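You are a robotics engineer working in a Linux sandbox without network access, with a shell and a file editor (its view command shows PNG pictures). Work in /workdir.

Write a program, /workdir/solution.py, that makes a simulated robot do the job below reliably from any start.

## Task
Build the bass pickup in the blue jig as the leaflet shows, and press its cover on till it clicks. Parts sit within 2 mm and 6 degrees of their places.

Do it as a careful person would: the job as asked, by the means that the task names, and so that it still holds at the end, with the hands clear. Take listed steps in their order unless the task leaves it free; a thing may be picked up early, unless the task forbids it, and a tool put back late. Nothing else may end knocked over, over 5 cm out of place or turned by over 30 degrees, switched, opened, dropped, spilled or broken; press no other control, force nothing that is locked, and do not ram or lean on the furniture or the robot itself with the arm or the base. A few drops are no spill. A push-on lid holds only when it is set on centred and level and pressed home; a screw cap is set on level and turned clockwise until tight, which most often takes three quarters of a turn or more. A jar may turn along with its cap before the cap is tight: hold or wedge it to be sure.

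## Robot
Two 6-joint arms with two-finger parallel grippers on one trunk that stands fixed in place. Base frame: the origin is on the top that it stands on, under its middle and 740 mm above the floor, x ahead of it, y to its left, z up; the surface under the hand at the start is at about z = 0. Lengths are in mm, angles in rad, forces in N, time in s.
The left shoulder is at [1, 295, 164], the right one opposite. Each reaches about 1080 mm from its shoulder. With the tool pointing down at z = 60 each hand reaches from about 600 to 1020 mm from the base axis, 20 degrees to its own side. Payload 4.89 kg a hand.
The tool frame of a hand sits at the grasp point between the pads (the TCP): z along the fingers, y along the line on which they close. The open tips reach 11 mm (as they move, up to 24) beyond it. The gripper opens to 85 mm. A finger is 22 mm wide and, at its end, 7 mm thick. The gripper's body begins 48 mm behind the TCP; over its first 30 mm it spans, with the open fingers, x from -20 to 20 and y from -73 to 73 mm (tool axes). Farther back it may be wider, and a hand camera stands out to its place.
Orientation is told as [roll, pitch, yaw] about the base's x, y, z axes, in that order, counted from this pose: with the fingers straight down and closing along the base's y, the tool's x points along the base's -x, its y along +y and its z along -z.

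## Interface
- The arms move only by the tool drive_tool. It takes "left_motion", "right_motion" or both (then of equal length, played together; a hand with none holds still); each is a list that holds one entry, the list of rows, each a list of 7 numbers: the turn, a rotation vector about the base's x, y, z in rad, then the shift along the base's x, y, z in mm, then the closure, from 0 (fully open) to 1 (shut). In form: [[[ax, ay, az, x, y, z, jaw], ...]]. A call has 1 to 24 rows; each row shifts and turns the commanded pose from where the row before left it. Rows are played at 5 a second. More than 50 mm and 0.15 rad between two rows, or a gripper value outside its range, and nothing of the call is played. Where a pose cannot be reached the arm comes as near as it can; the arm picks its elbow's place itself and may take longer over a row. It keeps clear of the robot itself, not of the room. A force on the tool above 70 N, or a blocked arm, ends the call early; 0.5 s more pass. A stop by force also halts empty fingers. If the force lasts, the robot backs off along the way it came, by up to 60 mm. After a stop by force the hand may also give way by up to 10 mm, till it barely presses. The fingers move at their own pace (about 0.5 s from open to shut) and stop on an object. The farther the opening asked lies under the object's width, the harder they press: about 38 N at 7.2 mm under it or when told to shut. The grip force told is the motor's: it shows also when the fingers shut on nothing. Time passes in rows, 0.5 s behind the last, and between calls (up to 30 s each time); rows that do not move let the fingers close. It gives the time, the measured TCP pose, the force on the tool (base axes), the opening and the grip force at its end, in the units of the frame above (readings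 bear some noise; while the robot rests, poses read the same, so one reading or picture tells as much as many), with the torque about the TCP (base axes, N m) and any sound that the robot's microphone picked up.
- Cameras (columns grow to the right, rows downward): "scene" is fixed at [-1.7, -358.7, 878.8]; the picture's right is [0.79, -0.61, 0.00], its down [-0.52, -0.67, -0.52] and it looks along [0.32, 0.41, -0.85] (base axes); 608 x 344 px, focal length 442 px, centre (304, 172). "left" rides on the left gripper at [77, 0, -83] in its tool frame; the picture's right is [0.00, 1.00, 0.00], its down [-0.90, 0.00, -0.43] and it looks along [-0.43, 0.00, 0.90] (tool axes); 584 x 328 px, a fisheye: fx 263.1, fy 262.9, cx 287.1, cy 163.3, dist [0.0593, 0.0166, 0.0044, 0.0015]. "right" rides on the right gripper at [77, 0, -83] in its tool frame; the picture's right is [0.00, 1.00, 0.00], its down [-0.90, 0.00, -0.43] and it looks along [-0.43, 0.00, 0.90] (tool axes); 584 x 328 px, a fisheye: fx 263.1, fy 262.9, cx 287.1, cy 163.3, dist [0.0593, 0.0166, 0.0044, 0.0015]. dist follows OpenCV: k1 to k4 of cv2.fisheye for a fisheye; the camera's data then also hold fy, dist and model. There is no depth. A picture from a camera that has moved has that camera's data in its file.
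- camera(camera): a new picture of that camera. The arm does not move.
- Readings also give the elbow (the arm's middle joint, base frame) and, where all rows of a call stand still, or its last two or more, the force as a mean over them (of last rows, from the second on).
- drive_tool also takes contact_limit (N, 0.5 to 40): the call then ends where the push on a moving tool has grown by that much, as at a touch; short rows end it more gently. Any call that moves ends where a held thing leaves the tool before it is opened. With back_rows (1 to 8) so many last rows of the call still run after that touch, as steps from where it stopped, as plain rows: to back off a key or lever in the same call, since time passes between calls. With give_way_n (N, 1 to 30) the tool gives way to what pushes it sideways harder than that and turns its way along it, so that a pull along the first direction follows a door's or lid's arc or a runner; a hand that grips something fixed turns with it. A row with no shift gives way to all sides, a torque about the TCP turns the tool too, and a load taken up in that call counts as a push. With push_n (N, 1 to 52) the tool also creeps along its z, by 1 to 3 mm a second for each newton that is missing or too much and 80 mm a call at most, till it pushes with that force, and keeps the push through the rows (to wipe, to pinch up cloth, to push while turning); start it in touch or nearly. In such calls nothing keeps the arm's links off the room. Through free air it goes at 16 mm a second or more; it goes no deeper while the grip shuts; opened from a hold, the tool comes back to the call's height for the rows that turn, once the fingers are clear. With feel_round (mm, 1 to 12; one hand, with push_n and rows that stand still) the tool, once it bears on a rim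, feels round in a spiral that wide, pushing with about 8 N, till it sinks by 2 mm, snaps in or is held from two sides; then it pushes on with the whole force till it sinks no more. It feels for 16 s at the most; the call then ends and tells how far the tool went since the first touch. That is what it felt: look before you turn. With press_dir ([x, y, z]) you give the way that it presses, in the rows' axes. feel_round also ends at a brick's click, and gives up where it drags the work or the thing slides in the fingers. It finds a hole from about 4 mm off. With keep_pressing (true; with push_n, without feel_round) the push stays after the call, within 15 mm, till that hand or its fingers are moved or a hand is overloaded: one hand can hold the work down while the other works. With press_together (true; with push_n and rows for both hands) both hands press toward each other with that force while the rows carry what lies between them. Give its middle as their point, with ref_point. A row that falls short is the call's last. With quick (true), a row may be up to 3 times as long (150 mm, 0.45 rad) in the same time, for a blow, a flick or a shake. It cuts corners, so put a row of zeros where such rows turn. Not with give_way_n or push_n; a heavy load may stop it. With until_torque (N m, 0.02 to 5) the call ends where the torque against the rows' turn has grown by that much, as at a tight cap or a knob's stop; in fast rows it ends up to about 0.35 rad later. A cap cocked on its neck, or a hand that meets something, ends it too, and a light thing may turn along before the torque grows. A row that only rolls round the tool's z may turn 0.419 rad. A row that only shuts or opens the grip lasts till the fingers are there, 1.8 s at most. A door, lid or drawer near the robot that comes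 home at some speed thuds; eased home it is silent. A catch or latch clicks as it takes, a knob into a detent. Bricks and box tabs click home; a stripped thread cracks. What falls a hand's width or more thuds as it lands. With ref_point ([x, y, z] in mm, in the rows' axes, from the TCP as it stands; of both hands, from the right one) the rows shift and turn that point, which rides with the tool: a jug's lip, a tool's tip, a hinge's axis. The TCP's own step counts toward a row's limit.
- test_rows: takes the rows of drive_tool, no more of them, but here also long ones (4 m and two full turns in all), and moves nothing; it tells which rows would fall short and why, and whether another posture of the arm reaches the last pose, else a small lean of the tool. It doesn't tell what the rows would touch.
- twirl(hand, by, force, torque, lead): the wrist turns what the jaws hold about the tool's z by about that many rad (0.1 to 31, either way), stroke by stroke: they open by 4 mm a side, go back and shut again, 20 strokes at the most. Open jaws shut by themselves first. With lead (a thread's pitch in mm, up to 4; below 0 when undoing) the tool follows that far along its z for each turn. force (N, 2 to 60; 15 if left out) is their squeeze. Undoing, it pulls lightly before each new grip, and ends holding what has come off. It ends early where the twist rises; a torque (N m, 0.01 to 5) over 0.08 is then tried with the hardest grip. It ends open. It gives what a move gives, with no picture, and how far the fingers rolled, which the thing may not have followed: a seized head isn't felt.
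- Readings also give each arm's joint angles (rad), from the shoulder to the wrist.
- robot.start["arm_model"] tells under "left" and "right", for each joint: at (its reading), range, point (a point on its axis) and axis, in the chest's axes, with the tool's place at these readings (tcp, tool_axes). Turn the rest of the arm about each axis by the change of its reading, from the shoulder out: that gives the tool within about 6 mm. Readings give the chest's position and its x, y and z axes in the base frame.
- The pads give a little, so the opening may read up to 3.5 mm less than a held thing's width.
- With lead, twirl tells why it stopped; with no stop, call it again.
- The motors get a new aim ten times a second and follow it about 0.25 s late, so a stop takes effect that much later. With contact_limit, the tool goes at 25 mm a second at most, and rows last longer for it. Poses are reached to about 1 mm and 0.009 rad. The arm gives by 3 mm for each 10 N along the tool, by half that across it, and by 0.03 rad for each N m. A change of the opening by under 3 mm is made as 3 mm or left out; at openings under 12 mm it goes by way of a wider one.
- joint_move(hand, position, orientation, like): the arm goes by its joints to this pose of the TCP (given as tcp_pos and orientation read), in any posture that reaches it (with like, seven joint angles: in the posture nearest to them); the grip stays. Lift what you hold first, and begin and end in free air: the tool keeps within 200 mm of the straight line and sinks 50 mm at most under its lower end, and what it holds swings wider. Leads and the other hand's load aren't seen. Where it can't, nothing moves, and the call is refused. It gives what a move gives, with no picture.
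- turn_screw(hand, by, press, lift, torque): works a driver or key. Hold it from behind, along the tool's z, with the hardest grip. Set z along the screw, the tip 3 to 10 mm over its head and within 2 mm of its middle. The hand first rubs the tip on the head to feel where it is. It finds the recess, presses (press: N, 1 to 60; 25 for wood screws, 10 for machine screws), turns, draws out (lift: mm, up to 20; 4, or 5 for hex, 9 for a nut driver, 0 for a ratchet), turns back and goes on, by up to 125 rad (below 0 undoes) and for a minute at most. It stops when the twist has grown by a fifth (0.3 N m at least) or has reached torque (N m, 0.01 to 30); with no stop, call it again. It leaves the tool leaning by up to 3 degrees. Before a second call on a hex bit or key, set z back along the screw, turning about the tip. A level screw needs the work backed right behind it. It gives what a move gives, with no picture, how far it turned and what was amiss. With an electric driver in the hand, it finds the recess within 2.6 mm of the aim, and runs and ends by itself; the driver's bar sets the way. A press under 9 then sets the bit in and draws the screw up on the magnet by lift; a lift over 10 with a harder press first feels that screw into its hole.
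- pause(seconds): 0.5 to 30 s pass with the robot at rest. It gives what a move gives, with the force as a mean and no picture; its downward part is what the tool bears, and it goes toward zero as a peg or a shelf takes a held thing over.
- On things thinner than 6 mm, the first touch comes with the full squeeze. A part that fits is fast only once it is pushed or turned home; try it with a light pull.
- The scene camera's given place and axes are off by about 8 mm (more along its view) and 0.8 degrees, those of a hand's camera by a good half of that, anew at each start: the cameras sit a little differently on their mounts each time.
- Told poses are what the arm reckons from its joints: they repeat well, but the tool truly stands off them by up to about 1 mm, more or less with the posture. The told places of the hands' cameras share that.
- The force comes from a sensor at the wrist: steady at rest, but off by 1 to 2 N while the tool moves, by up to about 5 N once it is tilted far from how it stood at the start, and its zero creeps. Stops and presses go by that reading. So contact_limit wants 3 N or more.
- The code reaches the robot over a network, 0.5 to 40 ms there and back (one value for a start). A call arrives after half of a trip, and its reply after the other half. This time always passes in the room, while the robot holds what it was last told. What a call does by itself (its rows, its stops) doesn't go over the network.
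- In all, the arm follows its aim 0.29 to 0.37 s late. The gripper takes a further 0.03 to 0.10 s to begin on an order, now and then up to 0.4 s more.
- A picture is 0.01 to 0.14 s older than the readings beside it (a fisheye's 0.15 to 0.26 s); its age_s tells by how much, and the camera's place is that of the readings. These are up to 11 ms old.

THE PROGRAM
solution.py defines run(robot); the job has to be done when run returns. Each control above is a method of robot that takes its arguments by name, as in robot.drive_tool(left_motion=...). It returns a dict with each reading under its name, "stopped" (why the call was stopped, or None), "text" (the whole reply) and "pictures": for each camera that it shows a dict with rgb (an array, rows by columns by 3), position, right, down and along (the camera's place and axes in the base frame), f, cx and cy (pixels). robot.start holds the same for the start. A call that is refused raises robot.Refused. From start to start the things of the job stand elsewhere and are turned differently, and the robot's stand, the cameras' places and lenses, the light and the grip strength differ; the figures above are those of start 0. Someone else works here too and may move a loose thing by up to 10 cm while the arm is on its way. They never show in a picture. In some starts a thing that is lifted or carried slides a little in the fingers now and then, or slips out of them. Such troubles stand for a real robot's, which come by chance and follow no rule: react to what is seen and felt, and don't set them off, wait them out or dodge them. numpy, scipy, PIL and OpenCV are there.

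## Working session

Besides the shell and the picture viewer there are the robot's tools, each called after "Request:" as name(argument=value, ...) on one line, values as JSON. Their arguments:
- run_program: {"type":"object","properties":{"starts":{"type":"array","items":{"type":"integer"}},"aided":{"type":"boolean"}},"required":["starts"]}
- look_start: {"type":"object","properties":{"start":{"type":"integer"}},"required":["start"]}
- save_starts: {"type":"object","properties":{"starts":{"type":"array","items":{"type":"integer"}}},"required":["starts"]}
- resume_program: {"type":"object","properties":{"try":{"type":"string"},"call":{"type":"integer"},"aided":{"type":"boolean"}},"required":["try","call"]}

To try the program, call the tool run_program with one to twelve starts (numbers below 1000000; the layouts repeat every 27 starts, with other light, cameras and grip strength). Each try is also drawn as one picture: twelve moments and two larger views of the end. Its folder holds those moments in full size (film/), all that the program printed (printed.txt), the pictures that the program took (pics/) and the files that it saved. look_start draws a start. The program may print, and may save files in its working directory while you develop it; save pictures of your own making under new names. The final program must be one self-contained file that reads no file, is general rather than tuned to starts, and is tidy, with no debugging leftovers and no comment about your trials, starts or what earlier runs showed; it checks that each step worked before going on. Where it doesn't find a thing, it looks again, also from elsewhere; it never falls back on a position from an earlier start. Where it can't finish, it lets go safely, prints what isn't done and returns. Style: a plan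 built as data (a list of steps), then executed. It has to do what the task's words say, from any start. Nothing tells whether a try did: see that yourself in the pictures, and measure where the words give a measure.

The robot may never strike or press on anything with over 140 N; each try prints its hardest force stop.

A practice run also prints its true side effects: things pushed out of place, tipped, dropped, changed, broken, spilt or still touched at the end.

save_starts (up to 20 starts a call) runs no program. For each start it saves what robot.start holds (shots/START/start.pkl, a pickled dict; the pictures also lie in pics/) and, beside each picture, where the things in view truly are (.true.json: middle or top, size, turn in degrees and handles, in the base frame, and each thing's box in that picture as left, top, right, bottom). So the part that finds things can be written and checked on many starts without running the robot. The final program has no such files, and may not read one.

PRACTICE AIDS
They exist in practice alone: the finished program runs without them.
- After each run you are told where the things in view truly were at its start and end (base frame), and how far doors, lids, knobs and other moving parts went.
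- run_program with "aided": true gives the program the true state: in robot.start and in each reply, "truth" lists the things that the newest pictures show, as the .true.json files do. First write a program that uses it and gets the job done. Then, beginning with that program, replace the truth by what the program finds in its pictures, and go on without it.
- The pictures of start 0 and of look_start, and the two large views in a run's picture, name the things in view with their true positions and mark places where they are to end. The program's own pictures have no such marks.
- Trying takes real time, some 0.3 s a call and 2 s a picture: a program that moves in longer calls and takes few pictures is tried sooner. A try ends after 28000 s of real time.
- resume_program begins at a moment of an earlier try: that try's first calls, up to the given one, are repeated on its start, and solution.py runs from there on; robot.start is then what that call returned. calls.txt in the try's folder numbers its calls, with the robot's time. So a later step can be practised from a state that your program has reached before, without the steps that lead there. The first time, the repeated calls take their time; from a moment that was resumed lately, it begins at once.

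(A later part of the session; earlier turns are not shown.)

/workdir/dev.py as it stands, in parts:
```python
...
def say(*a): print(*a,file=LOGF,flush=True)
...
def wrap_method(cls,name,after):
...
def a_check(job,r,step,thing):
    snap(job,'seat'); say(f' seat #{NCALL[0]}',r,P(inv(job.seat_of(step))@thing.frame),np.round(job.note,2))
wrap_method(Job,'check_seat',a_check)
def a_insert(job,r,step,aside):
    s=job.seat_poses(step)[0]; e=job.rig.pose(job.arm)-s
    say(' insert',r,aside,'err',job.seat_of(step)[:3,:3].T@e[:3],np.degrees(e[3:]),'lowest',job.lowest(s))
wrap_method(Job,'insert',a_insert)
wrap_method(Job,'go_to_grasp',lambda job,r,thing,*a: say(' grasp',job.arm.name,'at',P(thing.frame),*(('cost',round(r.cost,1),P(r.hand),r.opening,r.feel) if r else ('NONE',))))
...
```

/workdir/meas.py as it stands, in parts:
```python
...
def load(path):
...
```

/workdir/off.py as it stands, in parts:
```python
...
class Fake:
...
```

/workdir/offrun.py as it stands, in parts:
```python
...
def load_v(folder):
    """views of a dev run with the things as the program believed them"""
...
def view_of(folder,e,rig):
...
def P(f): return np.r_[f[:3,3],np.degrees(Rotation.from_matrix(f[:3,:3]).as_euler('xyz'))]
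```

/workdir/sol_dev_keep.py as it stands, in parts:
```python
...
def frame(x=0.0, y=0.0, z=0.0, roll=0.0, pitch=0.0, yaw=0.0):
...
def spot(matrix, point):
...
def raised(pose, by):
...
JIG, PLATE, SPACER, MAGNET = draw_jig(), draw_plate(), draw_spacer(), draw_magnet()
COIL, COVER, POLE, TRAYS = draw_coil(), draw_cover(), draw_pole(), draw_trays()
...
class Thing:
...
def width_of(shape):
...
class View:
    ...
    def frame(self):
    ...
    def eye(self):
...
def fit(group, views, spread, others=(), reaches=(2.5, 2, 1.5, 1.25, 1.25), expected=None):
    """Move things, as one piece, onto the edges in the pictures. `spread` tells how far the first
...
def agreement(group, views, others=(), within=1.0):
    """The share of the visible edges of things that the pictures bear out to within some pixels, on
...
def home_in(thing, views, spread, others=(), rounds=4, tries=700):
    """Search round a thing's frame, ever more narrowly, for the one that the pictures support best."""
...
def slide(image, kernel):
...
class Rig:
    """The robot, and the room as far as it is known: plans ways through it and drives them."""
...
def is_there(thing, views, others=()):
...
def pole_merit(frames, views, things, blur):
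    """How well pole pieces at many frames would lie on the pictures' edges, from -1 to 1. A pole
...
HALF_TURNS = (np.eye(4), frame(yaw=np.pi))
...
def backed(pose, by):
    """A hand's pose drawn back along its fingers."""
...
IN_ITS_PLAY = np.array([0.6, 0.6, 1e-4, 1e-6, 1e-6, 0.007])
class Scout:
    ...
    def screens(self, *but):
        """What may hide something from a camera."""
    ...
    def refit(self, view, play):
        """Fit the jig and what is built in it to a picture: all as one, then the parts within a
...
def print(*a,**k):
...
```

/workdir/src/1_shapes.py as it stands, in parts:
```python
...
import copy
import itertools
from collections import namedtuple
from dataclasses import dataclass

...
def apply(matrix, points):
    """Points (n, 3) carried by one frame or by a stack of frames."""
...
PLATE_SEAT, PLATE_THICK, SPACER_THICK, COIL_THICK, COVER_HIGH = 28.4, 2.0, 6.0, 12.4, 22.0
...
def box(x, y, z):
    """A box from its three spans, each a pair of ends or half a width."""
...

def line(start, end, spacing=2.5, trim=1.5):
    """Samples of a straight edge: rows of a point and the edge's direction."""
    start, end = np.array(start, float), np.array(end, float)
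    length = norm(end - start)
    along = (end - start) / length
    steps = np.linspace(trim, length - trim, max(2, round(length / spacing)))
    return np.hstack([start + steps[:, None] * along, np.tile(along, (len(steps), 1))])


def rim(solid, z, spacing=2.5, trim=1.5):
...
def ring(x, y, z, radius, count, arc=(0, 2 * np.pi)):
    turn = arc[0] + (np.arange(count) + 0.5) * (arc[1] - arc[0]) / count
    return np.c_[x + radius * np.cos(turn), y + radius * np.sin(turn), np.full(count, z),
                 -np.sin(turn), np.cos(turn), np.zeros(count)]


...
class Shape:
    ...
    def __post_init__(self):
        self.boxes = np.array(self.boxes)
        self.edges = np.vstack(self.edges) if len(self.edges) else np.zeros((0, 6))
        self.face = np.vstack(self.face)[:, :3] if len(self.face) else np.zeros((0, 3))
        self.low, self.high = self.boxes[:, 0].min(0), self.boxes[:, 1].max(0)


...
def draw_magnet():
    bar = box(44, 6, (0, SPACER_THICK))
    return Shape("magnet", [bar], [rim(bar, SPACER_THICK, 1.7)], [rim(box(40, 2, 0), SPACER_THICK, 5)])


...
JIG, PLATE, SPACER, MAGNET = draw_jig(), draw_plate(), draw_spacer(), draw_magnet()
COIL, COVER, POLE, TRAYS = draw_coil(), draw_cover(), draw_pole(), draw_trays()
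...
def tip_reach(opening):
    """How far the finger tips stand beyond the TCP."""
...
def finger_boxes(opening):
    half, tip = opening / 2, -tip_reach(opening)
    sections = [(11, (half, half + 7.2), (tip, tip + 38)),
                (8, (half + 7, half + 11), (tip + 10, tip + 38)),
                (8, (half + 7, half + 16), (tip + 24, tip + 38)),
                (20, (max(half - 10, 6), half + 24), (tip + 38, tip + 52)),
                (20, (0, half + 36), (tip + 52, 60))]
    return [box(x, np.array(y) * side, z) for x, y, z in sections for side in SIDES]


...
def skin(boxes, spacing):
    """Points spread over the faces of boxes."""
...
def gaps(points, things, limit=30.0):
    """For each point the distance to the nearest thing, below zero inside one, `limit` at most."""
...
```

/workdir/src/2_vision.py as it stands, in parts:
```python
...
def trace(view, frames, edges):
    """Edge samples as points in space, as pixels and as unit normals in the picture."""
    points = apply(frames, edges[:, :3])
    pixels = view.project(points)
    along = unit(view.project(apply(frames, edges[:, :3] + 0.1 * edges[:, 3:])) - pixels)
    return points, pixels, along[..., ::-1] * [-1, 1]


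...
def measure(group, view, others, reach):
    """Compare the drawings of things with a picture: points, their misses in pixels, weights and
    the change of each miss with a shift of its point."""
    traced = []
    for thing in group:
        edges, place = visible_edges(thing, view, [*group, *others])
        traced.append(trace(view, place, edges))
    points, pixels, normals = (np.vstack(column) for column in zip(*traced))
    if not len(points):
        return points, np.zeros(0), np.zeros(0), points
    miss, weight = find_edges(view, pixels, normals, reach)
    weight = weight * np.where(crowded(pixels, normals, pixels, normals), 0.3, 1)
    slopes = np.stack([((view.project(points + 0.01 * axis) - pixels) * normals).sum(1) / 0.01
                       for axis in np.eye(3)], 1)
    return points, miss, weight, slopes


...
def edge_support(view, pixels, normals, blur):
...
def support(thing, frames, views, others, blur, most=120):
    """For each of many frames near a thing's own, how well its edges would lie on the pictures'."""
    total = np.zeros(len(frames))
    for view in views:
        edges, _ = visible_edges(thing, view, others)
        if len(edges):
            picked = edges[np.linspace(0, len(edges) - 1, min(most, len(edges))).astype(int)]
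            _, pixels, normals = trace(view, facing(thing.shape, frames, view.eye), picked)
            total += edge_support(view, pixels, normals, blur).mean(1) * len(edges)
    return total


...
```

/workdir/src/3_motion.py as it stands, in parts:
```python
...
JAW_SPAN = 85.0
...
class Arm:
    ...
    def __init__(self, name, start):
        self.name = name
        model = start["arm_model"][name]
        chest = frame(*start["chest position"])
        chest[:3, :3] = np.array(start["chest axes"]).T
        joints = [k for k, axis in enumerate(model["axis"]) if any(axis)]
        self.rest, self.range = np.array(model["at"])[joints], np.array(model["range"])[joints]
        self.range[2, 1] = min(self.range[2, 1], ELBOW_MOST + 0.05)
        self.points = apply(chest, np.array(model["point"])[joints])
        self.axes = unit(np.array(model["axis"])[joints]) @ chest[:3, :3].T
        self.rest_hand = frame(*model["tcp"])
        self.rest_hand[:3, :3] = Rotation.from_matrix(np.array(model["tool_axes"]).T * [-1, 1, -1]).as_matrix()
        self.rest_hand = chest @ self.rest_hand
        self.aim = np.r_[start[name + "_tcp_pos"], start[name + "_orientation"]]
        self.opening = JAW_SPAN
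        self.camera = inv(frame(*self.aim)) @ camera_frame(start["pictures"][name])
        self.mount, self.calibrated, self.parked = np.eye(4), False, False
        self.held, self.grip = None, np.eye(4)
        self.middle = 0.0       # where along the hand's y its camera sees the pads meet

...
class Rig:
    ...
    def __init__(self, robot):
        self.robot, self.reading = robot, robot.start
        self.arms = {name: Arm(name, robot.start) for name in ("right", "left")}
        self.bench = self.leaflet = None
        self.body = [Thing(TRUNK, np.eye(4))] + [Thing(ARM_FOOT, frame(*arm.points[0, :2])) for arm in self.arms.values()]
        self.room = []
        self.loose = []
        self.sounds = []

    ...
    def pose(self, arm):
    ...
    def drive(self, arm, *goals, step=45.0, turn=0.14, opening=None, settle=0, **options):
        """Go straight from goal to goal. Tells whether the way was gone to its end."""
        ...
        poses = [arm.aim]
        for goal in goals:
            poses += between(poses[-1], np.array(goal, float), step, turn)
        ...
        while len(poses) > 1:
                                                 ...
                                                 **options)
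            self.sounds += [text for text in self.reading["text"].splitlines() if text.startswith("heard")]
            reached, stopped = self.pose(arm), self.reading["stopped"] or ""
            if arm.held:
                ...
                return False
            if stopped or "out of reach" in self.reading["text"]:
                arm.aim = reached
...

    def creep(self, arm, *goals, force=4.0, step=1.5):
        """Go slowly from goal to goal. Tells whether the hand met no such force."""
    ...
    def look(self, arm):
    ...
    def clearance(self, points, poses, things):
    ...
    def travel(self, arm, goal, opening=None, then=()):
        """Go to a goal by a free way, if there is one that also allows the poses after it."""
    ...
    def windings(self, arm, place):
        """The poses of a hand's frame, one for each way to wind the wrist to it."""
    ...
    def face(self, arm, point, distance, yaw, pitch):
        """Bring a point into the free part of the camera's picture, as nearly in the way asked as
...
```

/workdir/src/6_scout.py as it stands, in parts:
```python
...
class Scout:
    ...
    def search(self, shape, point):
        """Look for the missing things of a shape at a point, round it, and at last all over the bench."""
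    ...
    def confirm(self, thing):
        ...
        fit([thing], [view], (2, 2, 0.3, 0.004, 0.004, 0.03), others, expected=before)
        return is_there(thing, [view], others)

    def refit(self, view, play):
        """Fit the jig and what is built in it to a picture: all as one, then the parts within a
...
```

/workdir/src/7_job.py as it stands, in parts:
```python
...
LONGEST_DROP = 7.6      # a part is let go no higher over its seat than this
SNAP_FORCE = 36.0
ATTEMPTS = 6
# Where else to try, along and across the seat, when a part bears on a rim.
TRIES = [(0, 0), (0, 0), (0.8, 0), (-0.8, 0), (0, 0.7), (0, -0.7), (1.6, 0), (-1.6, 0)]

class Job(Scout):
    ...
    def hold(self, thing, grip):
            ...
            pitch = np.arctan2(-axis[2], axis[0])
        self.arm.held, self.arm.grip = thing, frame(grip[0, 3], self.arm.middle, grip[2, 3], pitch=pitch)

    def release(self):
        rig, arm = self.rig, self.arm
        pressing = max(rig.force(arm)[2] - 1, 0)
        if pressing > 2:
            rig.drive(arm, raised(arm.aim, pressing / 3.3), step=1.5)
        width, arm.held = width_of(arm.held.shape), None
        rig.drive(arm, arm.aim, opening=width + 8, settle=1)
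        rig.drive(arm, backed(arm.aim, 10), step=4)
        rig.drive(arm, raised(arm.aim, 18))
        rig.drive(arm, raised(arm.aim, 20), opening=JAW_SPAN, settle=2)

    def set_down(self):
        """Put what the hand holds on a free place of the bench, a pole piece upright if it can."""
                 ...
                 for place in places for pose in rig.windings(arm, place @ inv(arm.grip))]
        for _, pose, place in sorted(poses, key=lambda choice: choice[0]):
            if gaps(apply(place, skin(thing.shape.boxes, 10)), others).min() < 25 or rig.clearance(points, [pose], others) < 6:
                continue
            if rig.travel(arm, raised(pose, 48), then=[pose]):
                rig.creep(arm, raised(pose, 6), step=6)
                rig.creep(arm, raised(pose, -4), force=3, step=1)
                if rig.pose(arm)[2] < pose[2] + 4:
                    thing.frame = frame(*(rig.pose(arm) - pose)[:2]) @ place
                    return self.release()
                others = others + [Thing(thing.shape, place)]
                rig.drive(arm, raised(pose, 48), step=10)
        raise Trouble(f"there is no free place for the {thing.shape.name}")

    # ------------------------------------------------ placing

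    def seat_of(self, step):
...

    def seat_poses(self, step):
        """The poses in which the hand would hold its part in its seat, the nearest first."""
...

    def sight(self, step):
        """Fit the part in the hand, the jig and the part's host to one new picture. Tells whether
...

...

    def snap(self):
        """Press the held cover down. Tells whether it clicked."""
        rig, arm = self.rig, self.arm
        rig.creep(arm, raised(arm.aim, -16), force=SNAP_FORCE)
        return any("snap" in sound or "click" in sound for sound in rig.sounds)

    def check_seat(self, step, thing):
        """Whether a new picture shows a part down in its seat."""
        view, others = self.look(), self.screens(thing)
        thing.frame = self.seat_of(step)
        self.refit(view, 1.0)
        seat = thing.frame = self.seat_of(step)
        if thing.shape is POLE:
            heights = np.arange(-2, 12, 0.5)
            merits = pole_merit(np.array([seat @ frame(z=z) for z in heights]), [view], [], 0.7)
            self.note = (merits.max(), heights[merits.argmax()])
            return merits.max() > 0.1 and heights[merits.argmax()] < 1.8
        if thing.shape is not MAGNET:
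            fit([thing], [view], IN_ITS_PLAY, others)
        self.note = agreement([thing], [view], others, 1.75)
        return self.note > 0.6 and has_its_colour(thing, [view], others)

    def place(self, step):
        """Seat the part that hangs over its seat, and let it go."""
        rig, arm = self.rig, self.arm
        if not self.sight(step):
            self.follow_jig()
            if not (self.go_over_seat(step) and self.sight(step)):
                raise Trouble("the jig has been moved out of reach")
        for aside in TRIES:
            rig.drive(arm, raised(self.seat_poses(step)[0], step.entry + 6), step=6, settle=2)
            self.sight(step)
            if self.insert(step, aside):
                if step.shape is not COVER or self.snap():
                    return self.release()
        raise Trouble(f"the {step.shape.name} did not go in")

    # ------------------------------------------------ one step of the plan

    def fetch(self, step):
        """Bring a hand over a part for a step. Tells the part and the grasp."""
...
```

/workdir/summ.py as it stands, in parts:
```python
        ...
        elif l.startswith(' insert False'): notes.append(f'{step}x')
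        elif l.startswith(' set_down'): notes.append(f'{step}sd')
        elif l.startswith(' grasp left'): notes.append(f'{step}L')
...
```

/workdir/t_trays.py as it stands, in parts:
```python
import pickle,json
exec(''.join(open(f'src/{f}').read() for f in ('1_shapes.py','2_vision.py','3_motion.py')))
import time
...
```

View /workdir/v/a.png

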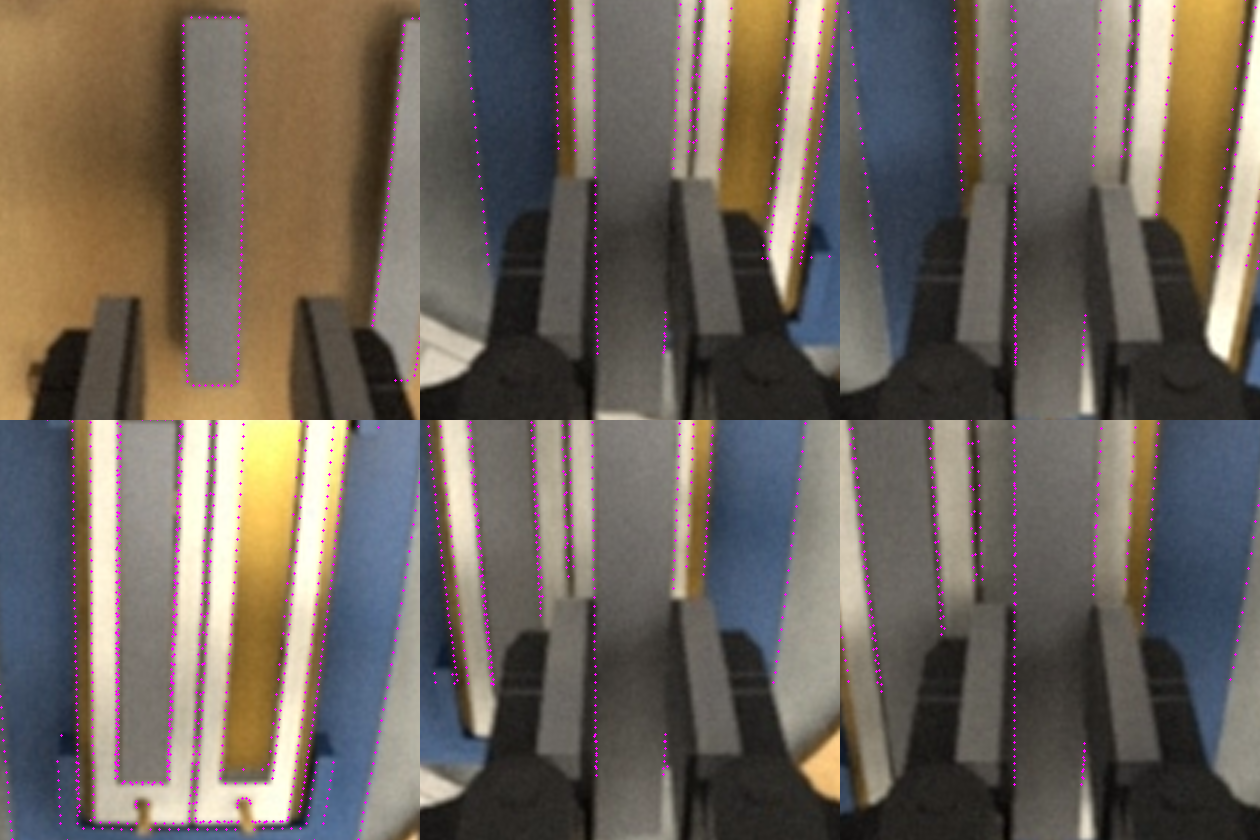

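```bash
cd /workdir && cp -r src src_old2 && python - <<'E'
import re
def sub(f,a,b,n=1):
    s=open('src/'+f).read(); assert s.count(a)>=1,(f,a); open('src/'+f,'w').write(s.replace(a,b) if n==0 else s.replace(a,b,n))
sub('1_shapes.py','''def line(start, end, spacing=2.5, trim=1.5):
    """Samples of a straight edge: rows of a point and the edge's direction."""
''','''def samples(points, directions):
    """Rows of a point, the edge's direction there and a weight: the samples of one edge err alike,
    so that many count for little more than a few."""
    return np.c_[points, directions, np.full(len(points), 1 / (0.25 + 0.12 * len(points)))]


def line(start, end, spacing=2.5, trim=1.5):
''')
sub('1_shapes.py','return np.hstack([start + steps[:, None] * along, np.tile(along, (len(steps), 1))])','return samples(start + steps[:, None] * along, np.tile(along, (len(steps), 1)))')
sub('1_shapes.py','''    return np.c_[x + radius * np.cos(turn), y + radius * np.sin(turn), np.full(count, z),
                 -np.sin(turn), np.cos(turn), np.zeros(count)]''','''    outward = np.c_[np.cos(turn), np.sin(turn), np.zeros(count)]
    return samples((x, y, z) + radius * outward, np.cross((0, 0, 1), outward))''')
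sub('1_shapes.py','np.zeros((0, 6))','np.zeros((0, 7))')
sub('1_shapes.py','[rim(bar, SPACER_THICK, 1.7)]','[rim(box(44, 5.8, 0), SPACER_THICK, 1.7)]')
sub('1_shapes.py','''                (20, (0, half + 36), (tip + 52, 60))]''','''                (20, (6, half + 36), (tip + 52, 48)),
                (20, (0, half + 36), (48, 60))]''')
sub('2_vision.py','0.1 * edges[:, 3:])','0.1 * edges[:, 3:6])')
sub('2_vision.py','''        traced.append(trace(view, place, edges))
    points, pixels, normals = (np.vstack(column) for column in zip(*traced))''','''        traced.append((*trace(view, place, edges), edges[:, 6]))
    points, pixels, normals, shares = (np.concatenate(column) for column in zip(*traced))''')
sub('2_vision.py','weight = weight * np.where(crowded','weight = weight * shares * np.where(crowded')
sub('2_vision.py','total += edge_support(view, pixels, normals, blur).mean(1) * len(edges)','total += edge_support(view, pixels, normals, blur) @ picked[:, 6] * len(edges) / len(picked)')
E
cat t9.py | head -40; cat t5.py | head -40
```

```text
from off import *
def edge_offsets(cases,groups,reaches=(2.5,2,1.5,1.25)):
    """cases: (thing, views, others); groups: name -> list of (edge samples, outward dir)"""
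    for name,parts in groups.items():
        d=np.zeros(2)
        for reach in reaches:
            M=np.eye(2)*.3; b=np.zeros(2); n=0
            for th,V,O in cases:
                for v in V:
                    for E,out in parts:
                        E=E.copy(); out=np.array(out,float)*np.ones((len(E),1)); ok=v.shows(apply(th.frame,E[:,:3]+[0,0,.3]+.3*out*0),O+[th]); 
                        E[:,:3]+=out*d[0]+np.array([0,0,d[1]])
                        if not ok.any(): continue
                        E=E[ok]; out=out[ok]
                        pts,px,nr=trace(v,th.frame,E); miss,w=find_edges(v,px,nr,reach)
                        sl=np.stack([((v.project(pts+.01*ax)-px)*nr).sum(1)/.01 for ax in(out@th.frame[:3,:3].T,np.array([0,0,1.]))],1)
                        W=sl.T*trust(miss,w,reach); M+=W@sl; b+=W@miss; n+=w.sum()
            d+=np.linalg.solve(M,b)
        print(f'{name:22s} out {d[0]:+.2f} up {d[1]:+.2f}  n={n:.0f} sd',np.sqrt(np.diag(np.linalg.inv(M))))
def xs(x,y0,y1,z): return [(line((x*e,y0,z),(x*e,y1,z)),(e,0,0)) for e in SIDES]
def ys(y,x0,x1,z): return [(line((x0*e,y*s,z),(x1*e,y*s,z)),(0,s,0)) for e in SIDES for s in SIDES]
if __name__=='__main__':
    C=[]
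    for r in RUNS:
        rig,V,jig=load_cal(r); C.append((jig,views_of(jig,V,(),7),[]))
    for wz in (32,34):
      print(wz)
      edge_offsets(C,{'base x':xs(85,-45,45,20),'base y':ys(50,0,80,20),'pad x':xs(50.2,-17,17,wz-6),'pad y':ys(18.9,0,48,wz-6),
      'wall in x':xs(63.5,-28,28,wz),'wall out x':xs(68.2,-33,33,wz),'wall in y':ys(30.2,42,62,wz),'wall out y':ys(34.9,42,66,wz),'foot in x':xs(63.5,-28,28,20),'foot in y':ys(30.2,42,62,20),'foot out y':ys(34.9,42,62,20)})
from off import *
out={}
for r in RUNS:
    rig,V,K=load_parts(r); S=[v for v in V if v.tag=='right']; t=time.time()
    K=K+[rig.leaflet]+rig.body
    ch=Chart(spot(rig.bench.frame,(-50,-230,0))[:2],(240,170),2)
    F=find_poles(S,rig.bench,K,ch,10); T=true_poles(r); line=''
    for m,p in F:
        q=min(T,key=lambda q:norm(p.position-q['centre'])); e=p.position-q['centre']; tl=np.degrees(tilt_of(p.frame))
        line+=f' {m:.2f}'+((f'[{norm(e[:2]):.1f},{e[2]:.0f}]'+(f't{tl:.0f}/{q["tilt"]}' if abs(tl)>1 or q['tilt'] else '')) if norm(e)<6 else f'?t{tl:.0f}')
    print(num(r),line,round(time.time()-t,1)); out[r]=[(m,p.frame) for m,p in F]
pickle.dump(out,open('poles.pkl','wb'))
```

```bash
cd /workdir && cat > t14.py <<'E'
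from offrun import *
import re
rig=Rig(Fake(pickle.load(open('shots/0/start.pkl','rb'))))
TIGHT=(1.0,0.4,0.5,0.005,0.008,0.006)
for d in sys.argv[1:]:
    L,st=load_v(d); log=open(d+'/log.txt').read().splitlines(); print(d)
    poses={}
    for l in log:
        m=re.match(r'\s+#(\d+) . n(\d+) d \[(.*?)\].*-> \[(.*?)\] \[(.*?)\] F .* w ([\d.]+)',l)
        if m: poses[int(m[1])]=(np.r_[np.array(m[4].split(),float),np.array(m[5].split(),float)/1000],int(m[2]),norm(np.array(m[3].split(),float)))
    for k,e in enumerate(L):
        if 'pic' not in e: continue
        v,T=view_of(d,e,rig)
        if e['tag']=='confirm':
            c=min(c for c in poses if c>e['call'] and poses[c][1]==1 and poses[c][2]==0); hand=frame(*poses[c][0])
            th=min(T,key=lambda t:norm(t.position-spot(hand,(0,0,-25)))); g=inv(hand)@th.frame
            ax=g[:3,0]*np.sign(g[0,0]); anchor=frame(g[0,3],0.3,g[2,3],pitch=np.arctan2(-ax[2],ax[0]))
        if e['tag']=='sight':
            h=[t for t in T if t.held][0]
            if h.shape is POLE: continue
            h.frame=ex=v.hand@anchor; a0=agreement([h],[v],T)
            fit([h],[v],TIGHT,T,expected=ex); g1=inv(v.hand)@h.frame; a1=agreement([h],[v],T)
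            w=Thing(h.shape,ex); O=[t for t in T if t is not h]
            home_in(w,[v],(3,0.3,2,0.005,0.06,0.005),O,tries=400); fit([w],[v],(3,0.4,2,0.01,0.06,0.01),O,expected=ex)
            print(e['call'],h.shape.name[:6],'anchor',P(anchor)[[0,2,4]],f'{a0:.2f} tight',P(g1)-P(anchor),f'{a1:.2f} wide',(P(inv(v.hand)@w.frame)-P(anchor))[[0,2,4]],f'{agreement([w],[v],O):.2f}')
E
python t14.py runs/012_start7 runs/012_start12 runs/012_start19 runs/012_start1
```

```text
runs/012_start7
124 basepl anchor [ -0.09 -17.49  -0.09] 0.23 tight [ 0.59 -0.03  0.01  0.   -0.03  0.07] 0.94 wide [ 0.63 -0.05 -0.11] 0.97
126 basepl anchor [ -0.09 -17.49  -0.09] 0.28 tight [ 0.56 -0.01  0.04  0.   -0.02  0.08] 0.99 wide [ 0.58  0.   -0.05] 1.00
145 spacer anchor [  0.1  -25.8    0.11] 0.85 tight [ 0.03  0.06  0.18 -0.01  0.   -0.01] 0.88 wide [-0.17  0.62  0.33] 0.87
147 spacer anchor [  0.1  -25.8    0.11] 0.89 tight [ 0.04  0.04  0.18 -0.    0.01 -0.01] 0.92 wide [0.16 0.18 0.09] 0.93
168 spacer anchor [  0.18 -25.91  -0.  ] 0.69 tight [ 0.32  0.13  0.18 -0.02 -0.06  0.04] 0.85 wide [0.19 0.54 0.22] 0.85
170 spacer anchor [  0.18 -25.91  -0.  ] 0.61 tight [ 0.31  0.16  0.25 -0.01 -0.1   0.07] 0.89 wide [0.16 0.65 0.2 ] 0.89
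189 magnet anchor [  0.3  -27.97   0.02] 0.80 tight [ 0.1  -0.05  0.17  0.   -0.12 -0.  ] 0.80 wide [-0.21  0.77  0.17] 0.83
191 magnet anchor [  0.3  -27.97   0.02] 0.57 tight [ 0.13  0.18  0.27 -0.01 -0.25 -0.12] 0.78 wide [-0.72  1.63 -4.47] 0.80
211 magnet anchor [ -0.44 -27.01   0.21] 0.55 tight [ 0.25 -0.02  0.25  0.01 -0.17 -0.02] 0.79 wide [ 0.7   1.84 -3.09] 0.83
213 magnet anchor [ -0.44 -27.01   0.21] 0.50 tight [ 0.24  0.18  0.3  -0.01 -0.27 -0.11] 0.76 wide [-1.96  2.17 -6.8 ] 0.73
runs/012_start12
109 basepl anchor [  0.5  -17.52  -0.07] 0.99 tight [ 0.03 -0.03  0.22 -0.01 -0.06 -0.03] 0.97 wide [-0.01  0.38 -0.03] 0.97
111 basepl anchor [  0.5  -17.52  -0.07] 0.95 tight [ 0.04 -0.04  0.22 -0.   -0.08 -0.02] 1.00 wide [ 0.    0.38 -0.09] 1.00
131 spacer anchor [  0.35 -25.44   0.17] 0.81 tight [-0.07  0.13  0.35 -0.01 -0.12  0.12] 0.87 wide [-0.25  0.85  0.13] 0.86
133 spacer anchor [  0.35 -25.44   0.17] 0.83 tight [-0.06  0.12  0.34 -0.01 -0.12  0.11] 0.86 wide [-0.26  0.87  0.15] 0.88
153 spacer anchor [ -0.28 -25.61  -0.05] 0.66 tight [-0.04  0.15  0.41  0.   -0.34 -0.08] 0.80 wide [-0.19  0.78 -0.23] 0.80
155 spacer anchor [ -0.28 -25.61  -0.05] 0.69 tight [ 0.    0.13  0.36  0.   -0.38 -0.06] 0.82 wide [-0.02  0.42 -0.48] 0.81
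174 magnet anchor [  0.44 -27.65   0.24] 0.76 tight [ 0.02 -0.16  0.29  0.01 -0.29  0.04] 0.86 wide [ 0.05  0.38 -0.53] 0.87
176 magnet anchor [  0.44 -27.65   0.24] 0.57 tight [ 0.02 -0.02  0.26  0.   -0.26 -0.01] 0.86 wide [-0.62  2.62 -7.39] 0.64
250 magnet anchor [ -0.14 -27.84  -0.15] 0.85 tight [ 0.28  0.06  0.02 -0.01  0.02 -0.05] 0.86 wide [0.27 0.06 0.06] 0.89
252 magnet anchor [ -0.14 -27.84  -0.15] 0.68 tight [ 0.27 -0.04 -0.05  0.    0.11 -0.01] 0.69 wide [ 1.44  3.03 -7.06] 0.59
258 magnet anchor [ -0.14 -27.84  -0.15] 0.50 tight [-0.05 -0.05  0.    0.   -0.01 -0.02] 0.50 wide [ 0.88  1.99 -5.14] 0.65
264 magnet anchor [ -0.14 -27.84  -0.15] 0.50 tight [-0.05  0.03  0.03 -0.   -0.01 -0.05] 0.50 wide [-3.05  2.74 -8.91] 0.70
270 magnet anchor [ -0.14 -27.84  -0.15] 0.79 tight [ 0.38  0.03  0.1  -0.   -0.02 -0.04] 0.85 wide [0.15 0.54 0.31] 0.89
276 magnet anchor [ -0.14 -27.84  -0.15] 0.80 tight [ 0.54 -0.11 -0.26  0.01  0.39  0.04] 0.86 wide [0.5  0.01 1.05] 0.89
282 magnet anchor [ -0.14 -27.84  -0.15] 0.26 tight [-0.32  0.04 -0.02 -0.   -0.02  0.  ] 0.40 wide [ 0.88 -0.13  3.89] 0.69
288 magnet anchor [ -0.14 -27.84  -0.15] 0.50 tight [ 0.33  0.09  0.03 -0.01  0.03 -0.02] 0.50 wide [ 1.02 -0.37  5.95] 0.70
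294 magnet anchor [ -0.14 -27.84  -0.15] 0.15 tight [ 0.7   0.07  0.05 -0.    0.07 -0.02] 0.50 wide [-2.87 -0.8   1.89] 0.63
runs/012_start19
118 basepl anchor [ 19.51 -17.78   0.02] 0.10 tight [ 0.48  0.14  0.05  0.01  0.06 -0.08] 0.85 wide [ 0.28 -0.08  0.74] 0.92
120 basepl anchor [ 19.51 -17.78   0.02] 0.03 tight [ 0.48  0.17  0.05  0.02  0.07 -0.09] 0.92 wide [ 0.27 -0.16  0.84] 0.94
runs/012_start1
85 basepl anchor [ -0.08 -17.28  -0.17] 0.88 tight [0.07 0.19 0.01 0.02 0.02 0.08] 0.88 wide [0.07 0.02 0.03] 0.88
87 basepl anchor [ -0.08 -17.28  -0.17] 0.93 tight [0.08 0.18 0.02 0.02 0.03 0.07] 0.90 wide [0.07 0.05 0.06] 0.90
```

```bash
cd /workdir && cat > ed.py <<'E'
def sub(f,a,b):
    s=open('/workdir/src/'+f).read(); assert s.count(a)==1,(f,s.count(a),a); open('/workdir/src/'+f,'w').write(s.replace(a,b))
def swap(f,start,end,b):
    """replace from start (incl.) to end (excl.)"""
    s=open('/workdir/src/'+f).read(); assert s.count(start)==1,(f,start,s.count(start)); i=s.index(start); j=s.index(end,i+1) if end else len(s); open('/workdir/src/'+f,'w').write(s[:i]+b+s[j:])
E
python - <<'E'
from ed import *
sub('3_motion.py','''        self.held, self.grip = None, np.eye(4)
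''','''        self.held = None
        self.grip = self.taken = np.eye(4)      # the held thing in the hand's frame: now and as taken
''')
sub('3_motion.py','''            if stopped or "out of reach" in self.reading["text"]:''','''            if stopped or "out of reach" in self.reading["text"] or "push_n" in options:''')
sub('7_job.py','''        self.arm.held, self.arm.grip = thing, frame(grip[0, 3], self.arm.middle, grip[2, 3], pitch=pitch)
''','''        self.arm.held = thing
        self.arm.grip = self.arm.taken = frame(grip[0, 3], self.arm.middle, grip[2, 3], pitch=pitch)
''')
swap('7_job.py','    def release(self):','    def set_down','''    def release(self):
        rig, arm = self.rig, self.arm
        pressing = max(rig.force(arm)[2] - 1, 0)
        if pressing > 2:
            rig.drive(arm, raised(arm.aim, pressing / 3.3), step=1.5)
        width, arm.held = width_of(arm.held.shape), None
        rig.drive(arm, arm.aim, opening=width + 8, settle=1)
        rig.drive(arm, backed(arm.aim, 10), step=4)
        rig.drive(arm, raised(arm.aim, 18))

''')
swap('7_job.py','    def sight(self, step):','    def snap(self)','''    def watch_grip(self):
        """Fit the part in the hand to a new picture, which is returned. If it seems to have slid, it
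        is sought anew with the help of a second picture that has another background."""
        arm, view = self.arm, self.look()
        held = arm.held
        held.frame = view.hand @ arm.grip
        fit([held], [view], POLE_IN_HAND if held.shape is POLE else IN_THE_HAND, expected=view.hand @ arm.taken)
        arm.grip = inv(view.hand) @ held.frame
        if agreement([held], [view]) < 0.62:
            self.rig.drive(arm, arm.aim + [9, 9, 18, 0, 0, 0], settle=2)
            earlier, view = copy.copy(view), self.look()
            earlier.told, earlier.fingers = view.told, view.fingers
            held.frame = view.hand @ arm.grip
            slid = Thing(held.shape, held.frame)
            home_in(slid, [earlier, view], SLID_IN_HAND, rounds=5)
            fit([slid], [earlier, view], SLID_IN_HAND, expected=held.frame)
            self.slide = (agreement([held], [earlier, view]), agreement([slid], [earlier, view]), inv(view.hand) @ slid.frame)
            if agreement([slid], [earlier, view]) > agreement([held], [earlier, view]) + 0.15:
                held.frame = slid.frame
                arm.grip = arm.taken = inv(view.hand) @ slid.frame
        elif held.shape is not POLE:
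            arm.middle += 0.3 * (arm.grip[1, 3] - arm.middle)
        return view

    def sight(self, step):
        """Fit the part in the hand, the jig and the part's host to one new picture. Tells whether
        the jig is still there."""
        view, host = self.watch_grip(), self.built[step.host]
        if not self.refit(view, 0.4):
            return False
        if host.shape is not JIG:
            fit([host], [view], 0.3 * IN_ITS_PLAY, self.screens())
        return True

    def insert(self, step, aside):
        """Lower the part into its seat as far as the fingers may go. Tells whether it went in."""
        rig, arm = self.rig, self.arm
        seated = self.seat_poses(step)[0]
        seated[:3] += self.seat_of(step)[:3, :2] @ aside
        lowest = max(self.lowest(seated) - 1, -1.0)
        rig.drive(arm, raised(seated, step.entry + 4), step=2)
        if rig.creep(arm, raised(seated, step.entry + 2.5), step=0.5):
            rig.creep(arm, raised(seated, step.entry - 2), force=5, step=0.4)
        for force in (5, 8, 11):
            if rig.pose(arm)[2] < seated[2] + max(lowest, 0) + 1.5:
                break
            rig.creep(arm, np.r_[arm.aim[:2], seated[2] + lowest, arm.aim[3:]], force=force, step=1)
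        return rig.pose(arm)[2] < seated[2] + min(step.entry - 1.3, max(lowest, 0) + 3)

''')
sub('7_job.py','''TRIES = [''','''# How far a part may be from where it is thought to be, along and about its own axes.
IN_THE_HAND = (1.0, 0.4, 0.5, 0.005, 0.008, 0.006)
POLE_IN_HAND = (1.5, 0.25, 0.5, 0.005, 0.03, 1e-4)
SLID_IN_HAND = (3.0, 0.3, 2.0, 0.005, 0.08, 0.005)
TRIES = [''')
E
sed -n '/== 5/,/== 8/p' runs/011_start0/log.txt | cut -c1-170 | grep -v "^   #.*n[0-9]* d .* -> .*w \(85\|3\)" | head -60; grep -A3 "insert" runs/011_start0/log.txt | grep insert | cut -c1-120
```

```text
== 5 far coil after call 196 t=274.2 cpu=42
 grasp right at [355.76 -69.93   7.21  -0.02  -0.11  90.12] cost 1.0 [355.75 -69.99  39.43  -0.02  -0.11  90.12] 36.0 False
 confirm #199 coil True [355.64 -69.23   7.4   -0.03  -0.18  90.  ] 1.0
   #203 r n1 d [0. 0. 0.]  -> [356.4 -69.3  40.2] [   5   -5 1566] F [ 0.1  0.4 -0.1] w 23.9  
   #204 r n3 d [0. 0. 8.]  -> [356.2 -69.3  48.2] [   5   -5 1566] F [ 0.7  0.  -0.4] w 23.9  
   #205 r n3 d [ 0.  0. 32.]  -> [355.9 -69.4  79.8] [   5   -5 1566] F [ 0.1 -0.9 -0.8] w 23.9  
   #207 r n8 d [-31.81 205.44  23.95]  -> [323.9 135.7 103.9] [   0   -5 1574] F [-0.2  0.1 -0.2] w 23.9  
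 sight #208 grip [ -0.39   0.42 -32.34   0.    -0.24   0.18] ag 0.82 jig [310.61 136.16  -0.57  -0.04  -0.01 -89.93] 0.93 off seat [   0.9     0.09   35.81   -0.24   -0.5
   #209 r n5 d [  0.2    0.93 -17.18]  -> [324.7 137.1  86.7] [  -2    7 1575] F [ 0.2 -0.3  0. ] w 23.9  
 sight #210 grip [ -0.77   0.47 -31.87  -0.     0.8    0.06] ag 0.86 jig [310.47 135.66  -0.52  -0.01  -0.04 -89.99] 0.94 off seat [  -0.06    1.2    19.2    -0.29    1.1
   #211 r n3 d [-0.46 -0.85 -2.94] co=4.0 -> [324.2 136.2  83.5] [   0  -12 1569] F [-0.6 -0.3 -0.1] w 23.9  
   #212 r n2 d [ 0.04  0.05 -1.74] co=4.0 -> [324.5 136.2  82.4] [   0  -12 1569] F [ 0.1 -0.8  0.4] w 23.9  
   #213 r n18 d [ -0.26   0.05 -16.14] co=4.0 -> [323.9 136.6  75.1] [   0  -12 1569] F [-0.9 -0.8  0.1] w 23.9 STOP 
   #214 r n9 d [ 0.    0.   -8.84] co=5 -> [324.  136.6  74.3] [   0  -10 1569] F [-0.6 -0.1  1.9] w 23.9 STOP 
   #215 r n9 d [ 0.    0.   -8.04] co=8 -> [323.8 136.6  72.4] [   0   -9 1569] F [-0.3 -0.7  2.2] w 23.9 STOP 
 insert True (0, 0) err [-0.34 -0.44  4.64] [-0.01  0.25 -0.07] lowest 0.0
 seat #220 True [-0.86  0.44  0.   -0.   -0.    0.14] 0.64
== 6 near coil after call 220 t=305.4 cpu=43
 grasp right at [303.74 -69.77   6.65  -0.42   0.16  90.06] cost 0.8 [303.51 -69.67  38.87  -0.42   0.16  90.06] 36.0 False
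 confirm #223 coil True [303.28 -69.11   6.98  -0.42  -0.    89.96] 1.0
   #227 r n1 d [0. 0. 0.]  -> [304.2 -69.4  39.4] [  -7   -9 1569] F [0.3 0.3 0.7] w 23.9  
   #228 r n3 d [0. 0. 8.]  -> [304.  -69.1  47.4] [  -7   -9 1569] F [-0.3 -0.6 -0.4] w 23.9  
   #229 r n3 d [ 0.  0. 32.]  -> [304.  -69.2  79.6] [  -6   -9 1569] F [ 0.  -0.5 -0.8] w 23.9  
   #231 r n9 d [ -4.72 204.78  24.22]  -> [298.7 135.4 104.4] [   0   -7 1569] F [-0.8 -0.5  0.2] w 23.9  
 sight #232 grip [ -0.6    0.43 -31.56   0.01   0.19  -0.  ] ag 0.77 jig [310.64 135.8   -0.01  -0.04  -0.02 -90.01] 0.87 off seat [  1.17  -0.19  36.55  -0.23  -0.21 179
   #233 r n5 d [  0.25   0.94 -17.5 ]  -> [299.2 136.2  86.8] [   0   -7 1569] F [ 0.3 -0.4  0.2] w 23.9  
 sight #234 grip [ -0.54   0.41 -31.5    0.03   0.23   0.02] ag 0.87 jig [310.26 135.89  -0.15   0.01  -0.03 -89.92] 0.87 off seat [  0.44   0.63  18.82  -0.16  -0.15 179
   #235 r n3 d [-0.3   0.32 -3.05] co=4.0 -> [298.3 136.9  83.8] [  -2    5 1569] F [-0.4 -1.   0.1] w 23.9  
   #236 r n3 d [ 0.6  -0.38 -2.05] co=4.0 -> [299.6 136.8  81.4] [   0   -7 1569] F [-0.9 -0.5 -0.7] w 23.9  
   #237 r n9 d [-0.7  -0.28 -7.15] co=4.0 -> [298.7 136.1  78.1] [   0   -5 1576] F [-0.9 -0.2  1.1] w 23.9 STOP 
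   #238 r n4 d [ 0.    0.   -3.78] co=5 -> [298.6 136.1  78. ] [  -2   -5 1578] F [-0.4 -0.2  1.3] w 23.9 STOP 
   #239 r n4 d [ 0.    0.   -3.75] co=8 -> [298.5 136.2  77.7] [  -4   -3 1578] F [-1.8 -1.5  7.3] w 23.9  
 insert False (0, 0) err [ 0.32 -0.4   9.95] [-0.2   0.03  0.4 ] lowest 6.5
   #240 r n5 d [-0.32  0.16 12.  ]  -> [298.9 137.   86.1] [  -2   -5 1569] F [ 0.1 -0.8  0.4] w 23.9  
 sight #241 grip [ -0.57   0.43 -31.51   0.02   0.3    0.05] ag 0.85 jig [310.51 136.12  -0.08   0.02  -0.05 -89.95] 0.86 off seat [ -0.21   0.47  18.34  -0.28  -0.03 179
   #242 r n3 d [ 0.21 -0.2  -2.26] co=4.0 -> [298.9 136.9  83.7] [  -2   -5 1569] F [ 0.3 -0.1  0.3] w 23.9  
   #243 r n2 d [ 0.21 -0.1  -1.86] co=4.0 -> [299.7 136.8  82. ] [   3    2 1569] F [ 0.4 -0.4 -0.1] w 23.9  
   #244 r n9 d [-0.59 -0.   -7.66] co=4.0 -> [298.5 136.   78. ] [  -2   -3 1576] F [-0.8 -0.9  1.4] w 23.9 STOP 
   #245 r n4 d [ 0.    0.   -3.62] co=5 -> [298.4 136.   78. ] [  -2   -3 1578] F [-0.4 -0.7  2.1] w 23.9 STOP 
   #246 r n4 d [ 0.    0.   -3.62] co=8 -> [298.3 136.   77.7] [  -5   -2 1578] F [-1.6 -2.   7.9] w 23.9  
 insert False (0, 0) err [ 0.81 -0.81  9.86] [-0.26  0.13  0.45] lowest 6.5
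   #247 r n5 d [ 0.06  0.31 12.  ]  -> [299.  136.6  86.2] [  -3   -3 1569] F [-0.2 -1.   0.4] w 23.9  
 sight #248 grip [ -0.52   0.41 -31.54   0.01   0.21   0.03] ag 0.87 jig [310.46 136.06  -0.12  -0.01  -0.03 -89.96] 0.85 off seat [  0.16   0.42  18.42  -0.39  -0.   179
   #249 r n3 d [ 0.06 -0.69 -2.37] co=4.0 -> [298.7 136.7  83.8] [  -3   -3 1569] F [-0.4 -0.2 -0.7] w 23.9  
   #250 r n3 d [ 0.36 -0.79 -1.97] co=4.0 -> [299.2 134.8  81.8] [   4   -9 1578] F [-0.5 -0.8 -0.3] w 23.9  
   #251 r n9 d [-0.14  1.11 -7.47] co=4.0 -> [298.9 135.4  78. ] [   2    2 1569] F [1.1 0.6 0.9] w 23.9 STOP 
   #252 r n4 d [ 0.    0.   -3.73] co=5 -> [298.8 135.4  78. ] [   2    2 1569] F [0.4 0.3 1.5] w 23.9 STOP 
   #253 r n4 d [ 0.    0.   -3.68] co=8 -> [298.8 135.6  74.5] [   2    2 1569] F [ 0.3 -0.1 -0.5] w 23.9  
 insert True (0.8, 0) err [ 1.11 -0.26  6.67] [ 0.11  0.29 -0.09] lowest 6.5
 seat #258 True [-0.23  0.13  0.   -0.    0.    0.17] 0.98
== 7 far pole piece 1 after call 258 t=354.7 cpu=46
   #260 r n5 d [  44.48 -113.19  -38.98]  -> [343.5  22.6  83.7] [  -2    5 1571] F [-0.2 -0.6  0.6] w 19.9  
 grasp right at [343.49  22.54   9.5    0.     0.     0.  ] cost 0.9 [343.49  22.54  38.4    0.     0.    90.  ] 20.5 False
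 confirm #261 pole piece True [342.49  22.36   9.5    0.     0.     0.  ] 0.5
   #262 r n1 d [ -0.57  -0.19 -20.06]  -> [342.9  22.1  63. ] [  -2    5 1571] F [ 0.2 -0.8  0.6] w 19.9  
   #263 r n5 d [  0.02   0.26 -17.6 ] co=5 -> [342.9  23.3  44.9] [   0   -2 1571] F [-0.7 -1.   1. ] w 19.9  
   #264 r n6 d [ 0.02 -0.94 -6.5 ] co=4.0 -> [343.   21.9  39.1] [   0   -2 1571] F [ 0.1 -0.9  1. ] w 19.9  
   #265 r n1 d [0. 0. 0.]  -> [343.   21.9  39.2] [   0   -2 1571] F [-0.4 -1.1  1.7] w 9.7  
   #266 r n3 d [0. 0. 8.]  -> [342.9  22.1  46.5] [   0   -2 1571] F [ 0.2 -0.3  0.4] w 9.7  
   #267 r n3 d [ 0.  0. 32.]  -> [342.6  21.7  79. ] [   0   -2 1571] F [ 0.2 -0.1 -0.3] w 9.7  
 insert True (0, 0) err [-0.02 -0.   -0.28] [-0.28  0.38 -0.2 ] lowest 0.0
 insert True (0, 0) err [ 0.07 -0.11  0.79] [-0.02  0.05 -0.03] lowest 0.0
 insert False (0, 0) err [-0.69  0.25 16.04] [ 0.27  0.17 -0.26] lowest 5.0
 insert True (0, 0) err [-0.48 -0.3   5.42] [0.05 0.21 0.09] lowest 5.0
 insert True (0, 0) err [0.38 0.29 4.18] [0.23 0.11 0.01] lowest 4.0
 insert True (0, 0) err [-0.09 -0.53  3.16] [-0.14  0.19 -0.01] lowest 3.5
 insert True (0, 0) err [-0.34 -0.44  4.64] [-0.01  0.25 -0.07] lowest 0.0
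 insert False (0, 0) err [ 0.32 -0.4   9.95] [-0.2   0.03  0.4 ] lowest 6.5
 insert False (0, 0) err [ 0.81 -0.81  9.86] [-0.26  0.13  0.45] lowest 6.5
 insert True (0.8, 0) err [ 1.11 -0.26  6.67] [ 0.11  0.29 -0.09] lowest 6.5
 insert True (0, 0) err [0.02 0.12 0.83] [0.11 0.17 0.05] lowest 0.0
 insert True (0, 0) err [-0.57  0.15  0.11] [-0.04 -0.31 -0.23] lowest 0.0
 insert True (0, 0) err [0.15 0.36 1.3 ] [-0.19  0.06  0.26] lowest 0.5
 insert True (0, 0) err [-0.56  0.22  0.41] [-0.03  0.02 -0.09] lowest 0.0
 insert True (0, 0) err [-0.14 -0.3   0.47] [-0.12  0.14 -0.06] lowest 0.5
 insert True (0, 0) err [-0.64 -0.22  1.59] [-0.13  0.18  0.36] lowest 1.5
 insert True (0, 0) err [-0.69  0.27  1.08] [ 0.09 -0.19 -0.21] lowest 0.5
 insert True (0, 0) err [-0.99  0.46  0.93] [-0.36 -0.22 -0.38] lowest 0.0
 insert True (0, 0) err [-0.21 -0.18  3.41] [-0.25 -0.15 -0.05] lowest 3.5
 insert False (0, 0) err [-0.62 -0.22 14.38] [ 0.04 -0.1   0.04] lowest 3.0
 insert False (0, 0) err [ 0.17  0.65 14.07] [-0.27 -0.26  0.17] lowest 3.0
 insert True (0.8, 0) err [0.96 0.11 3.81] [-0.16  0.08 -0.41] lowest 3.0
 insert True (0, 0) err [-0.08 -0.21  2.46] [-0.01 -0.16 -0.29] lowest 0.0
```

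```bash
cd /workdir && python - <<'E'
from ed import *
sub('7_job.py','min(step.entry - 1.3, max(lowest, 0) + 3)','min(step.entry - 1.3, LONGEST_DROP)')
swap('7_job.py','    def snap(self)','    def place(self, step)','''    def snap(self):
        """Press the cover down. Tells whether it clicked."""
        rig, arm = self.rig, self.arm
        rig.creep(arm, raised(arm.aim, -16), force=SNAP_FORCE)
        return rig.clicked

    def tamp(self, step):
        """Press a part home with the finger tips, rubbing it round if it stands proud of its seat.
        Tells whether it ends at the right height."""
        rig, arm, shape = self.rig, self.arm, step.shape
        opening = TAMP_OPENINGS.get(shape, 0.0)
        hand = self.seat_of(step) @ frame(z=shape.face[0, 2] + tip_reach(opening))
        flush = min((pose for turn in HALF_TURNS for pose in rig.windings(arm, hand @ turn)),
                    key=lambda pose: abs(pose[5] - arm.aim[5]))
        rig.drive(arm, raised(flush, 26), opening=opening, settle=3)
        for radius in (0, 1.5, 3):
            rig.creep(arm, raised(flush, 8), raised(flush, -3), force=5, step=2)
            if radius:
                round_it = [(radius * np.cos(turn), radius * np.sin(turn), 0, 0, 0, 0) for turn in np.arange(13) * np.pi / 6]
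                rig.drive(arm, *(arm.aim + np.array(round_it)), arm.aim, step=0.7, push_n=4)
            rig.creep(arm, raised(arm.aim, -8), force=10, step=1)
            proud = rig.pose(arm)[2] - flush[2]
            self.felt.append(proud)
            rig.drive(arm, raised(flush, proud + 8), step=4)
            if proud < 1.6:
                break
        rig.drive(arm, raised(flush, 26))
        return abs(proud) < 1.6

    def looks_seated(self, step, thing):
        """Whether a new picture shows a part down in its seat."""
        self.rig.drive(self.arm, raised(self.arm.aim, 20), opening=JAW_SPAN, settle=2)
        view, others = self.look(), self.screens(thing)
        thing.frame = self.seat_of(step)
        self.refit(view, 1.0)
        seat = thing.frame = self.seat_of(step)
        if thing.shape is POLE:
            heights = np.arange(-2, 12, 0.5)
            merits = pole_merit(np.array([seat @ frame(z=z) for z in heights]), [view], [], 0.7)
            self.note = (merits.max(), heights[merits.argmax()])
            return merits.max() > 0.1 and heights[merits.argmax()] < 1.8
        if thing.shape is not MAGNET:
            fit([thing], [view], IN_ITS_PLAY, others)
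        self.note = agreement([thing], [view], others, 1.75)
        return self.note > 0.4

    def check_seat(self, step, thing):
        """Whether a part that has been let go sits right, to the eye and to the touch."""
        self.felt = []
        if step.shape in (POLE, COVER):
            return self.looks_seated(step, thing) or self.tamp(step)
        return self.tamp(step) and self.looks_seated(step, thing)

''')
sub('7_job.py','''ATTEMPTS = 6
''','''ATTEMPTS = 6
TAMP_OPENINGS = {SPACER: 10.0, COVER: 38.0}
''')
sub('3_motion.py','''            self.sounds += [text for text in self.reading["text"].splitlines() if text.startswith("heard")]
''','''            self.clicked |= bool(re.search("heard:.*(snap|click)", self.reading["text"]))
''')
sub('3_motion.py','self.sounds = []','self.clicked = False')
sub('1_shapes.py','import itertools\n','import itertools\nimport re\n')
sub('7_job.py','''        rig.creep(arm, raised(arm.aim, -16), force=SNAP_FORCE)''','''        rig.clicked = False
        rig.creep(arm, raised(arm.aim, -16), force=SNAP_FORCE)''')
sub('6_scout.py','''        return is_there(thing, [view], others)

    def refit''','''        return agreement([thing], [view], others) > 0.6

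    def refit''')
# set_down: let go in the end wherever it stands
swap('7_job.py','        for _, pose, place in sorted(poses','    # ------------------------------------------------ placing','''        for _, pose, place in sorted(poses, key=lambda choice: choice[0]):
            if gaps(apply(place, skin(thing.shape.boxes, 10)), others).min() < 20 or rig.clearance(points, [pose], others) < 6:
                continue
            if rig.travel(arm, raised(pose, 48), then=[pose]):
                rig.creep(arm, raised(pose, 6), step=6)
                rig.creep(arm, raised(pose, -4), force=3, step=1)
                thing.frame = frame(*(rig.pose(arm) - pose)[:2]) @ place
                return self.release()
        rig.creep(arm, raised(arm.aim, -arm.aim[2]), force=3, step=3)
        self.release()

''')
E
python - <<'E'
s=open('/workdir/dev.py').read()
s=s.replace('''    snap(job,'seat'); say(f' seat #{NCALL[0]}',r,P(inv(job.seat_of(step))@thing.frame),np.round(job.note,2))
wrap_method(Job,'check_seat',a_check)''','''    snap(job,'seat'); say(f' seat #{NCALL[0]}',r,P(inv(job.seat_of(step))@thing.frame),np.round(job.note,2))
wrap_method(Job,'looks_seated',a_check)
wrap_method(Job,'tamp',lambda job,r,step: say(' tamp',r,np.array(job.felt)))
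def a_watch(job,r):
    if getattr(job,'slide',None): say(' slide?',np.round(job.slide[:2],2),P(job.slide[2]),'taken',P(job.arm.taken)); job.slide=None
wrap_method(Job,'watch_grip',a_watch)''')
open('/workdir/dev.py','w').write(s)
s=open('/workdir/summ.py').read()
s=s.replace("        elif l.startswith(' set_down')","""        elif l.startswith(' tamp') and (len(l.split('[')[1].strip(' ]').split())>1 or 'False' in l): notes.append(f'{step}tamp'+l[l.index('['):])
        elif l.startswith(' slide?'): notes.append(f'{step}slide'+l[8:l.index(']')+1])
        elif l.startswith(' seat') and 'False' in l: notes.append(f'{step}look?')
        elif l.startswith(' set_down')""")
open('/workdir/summ.py','w').write(s)
E
python build.py dev.py cfg.py
```

```text
1810 lines
```

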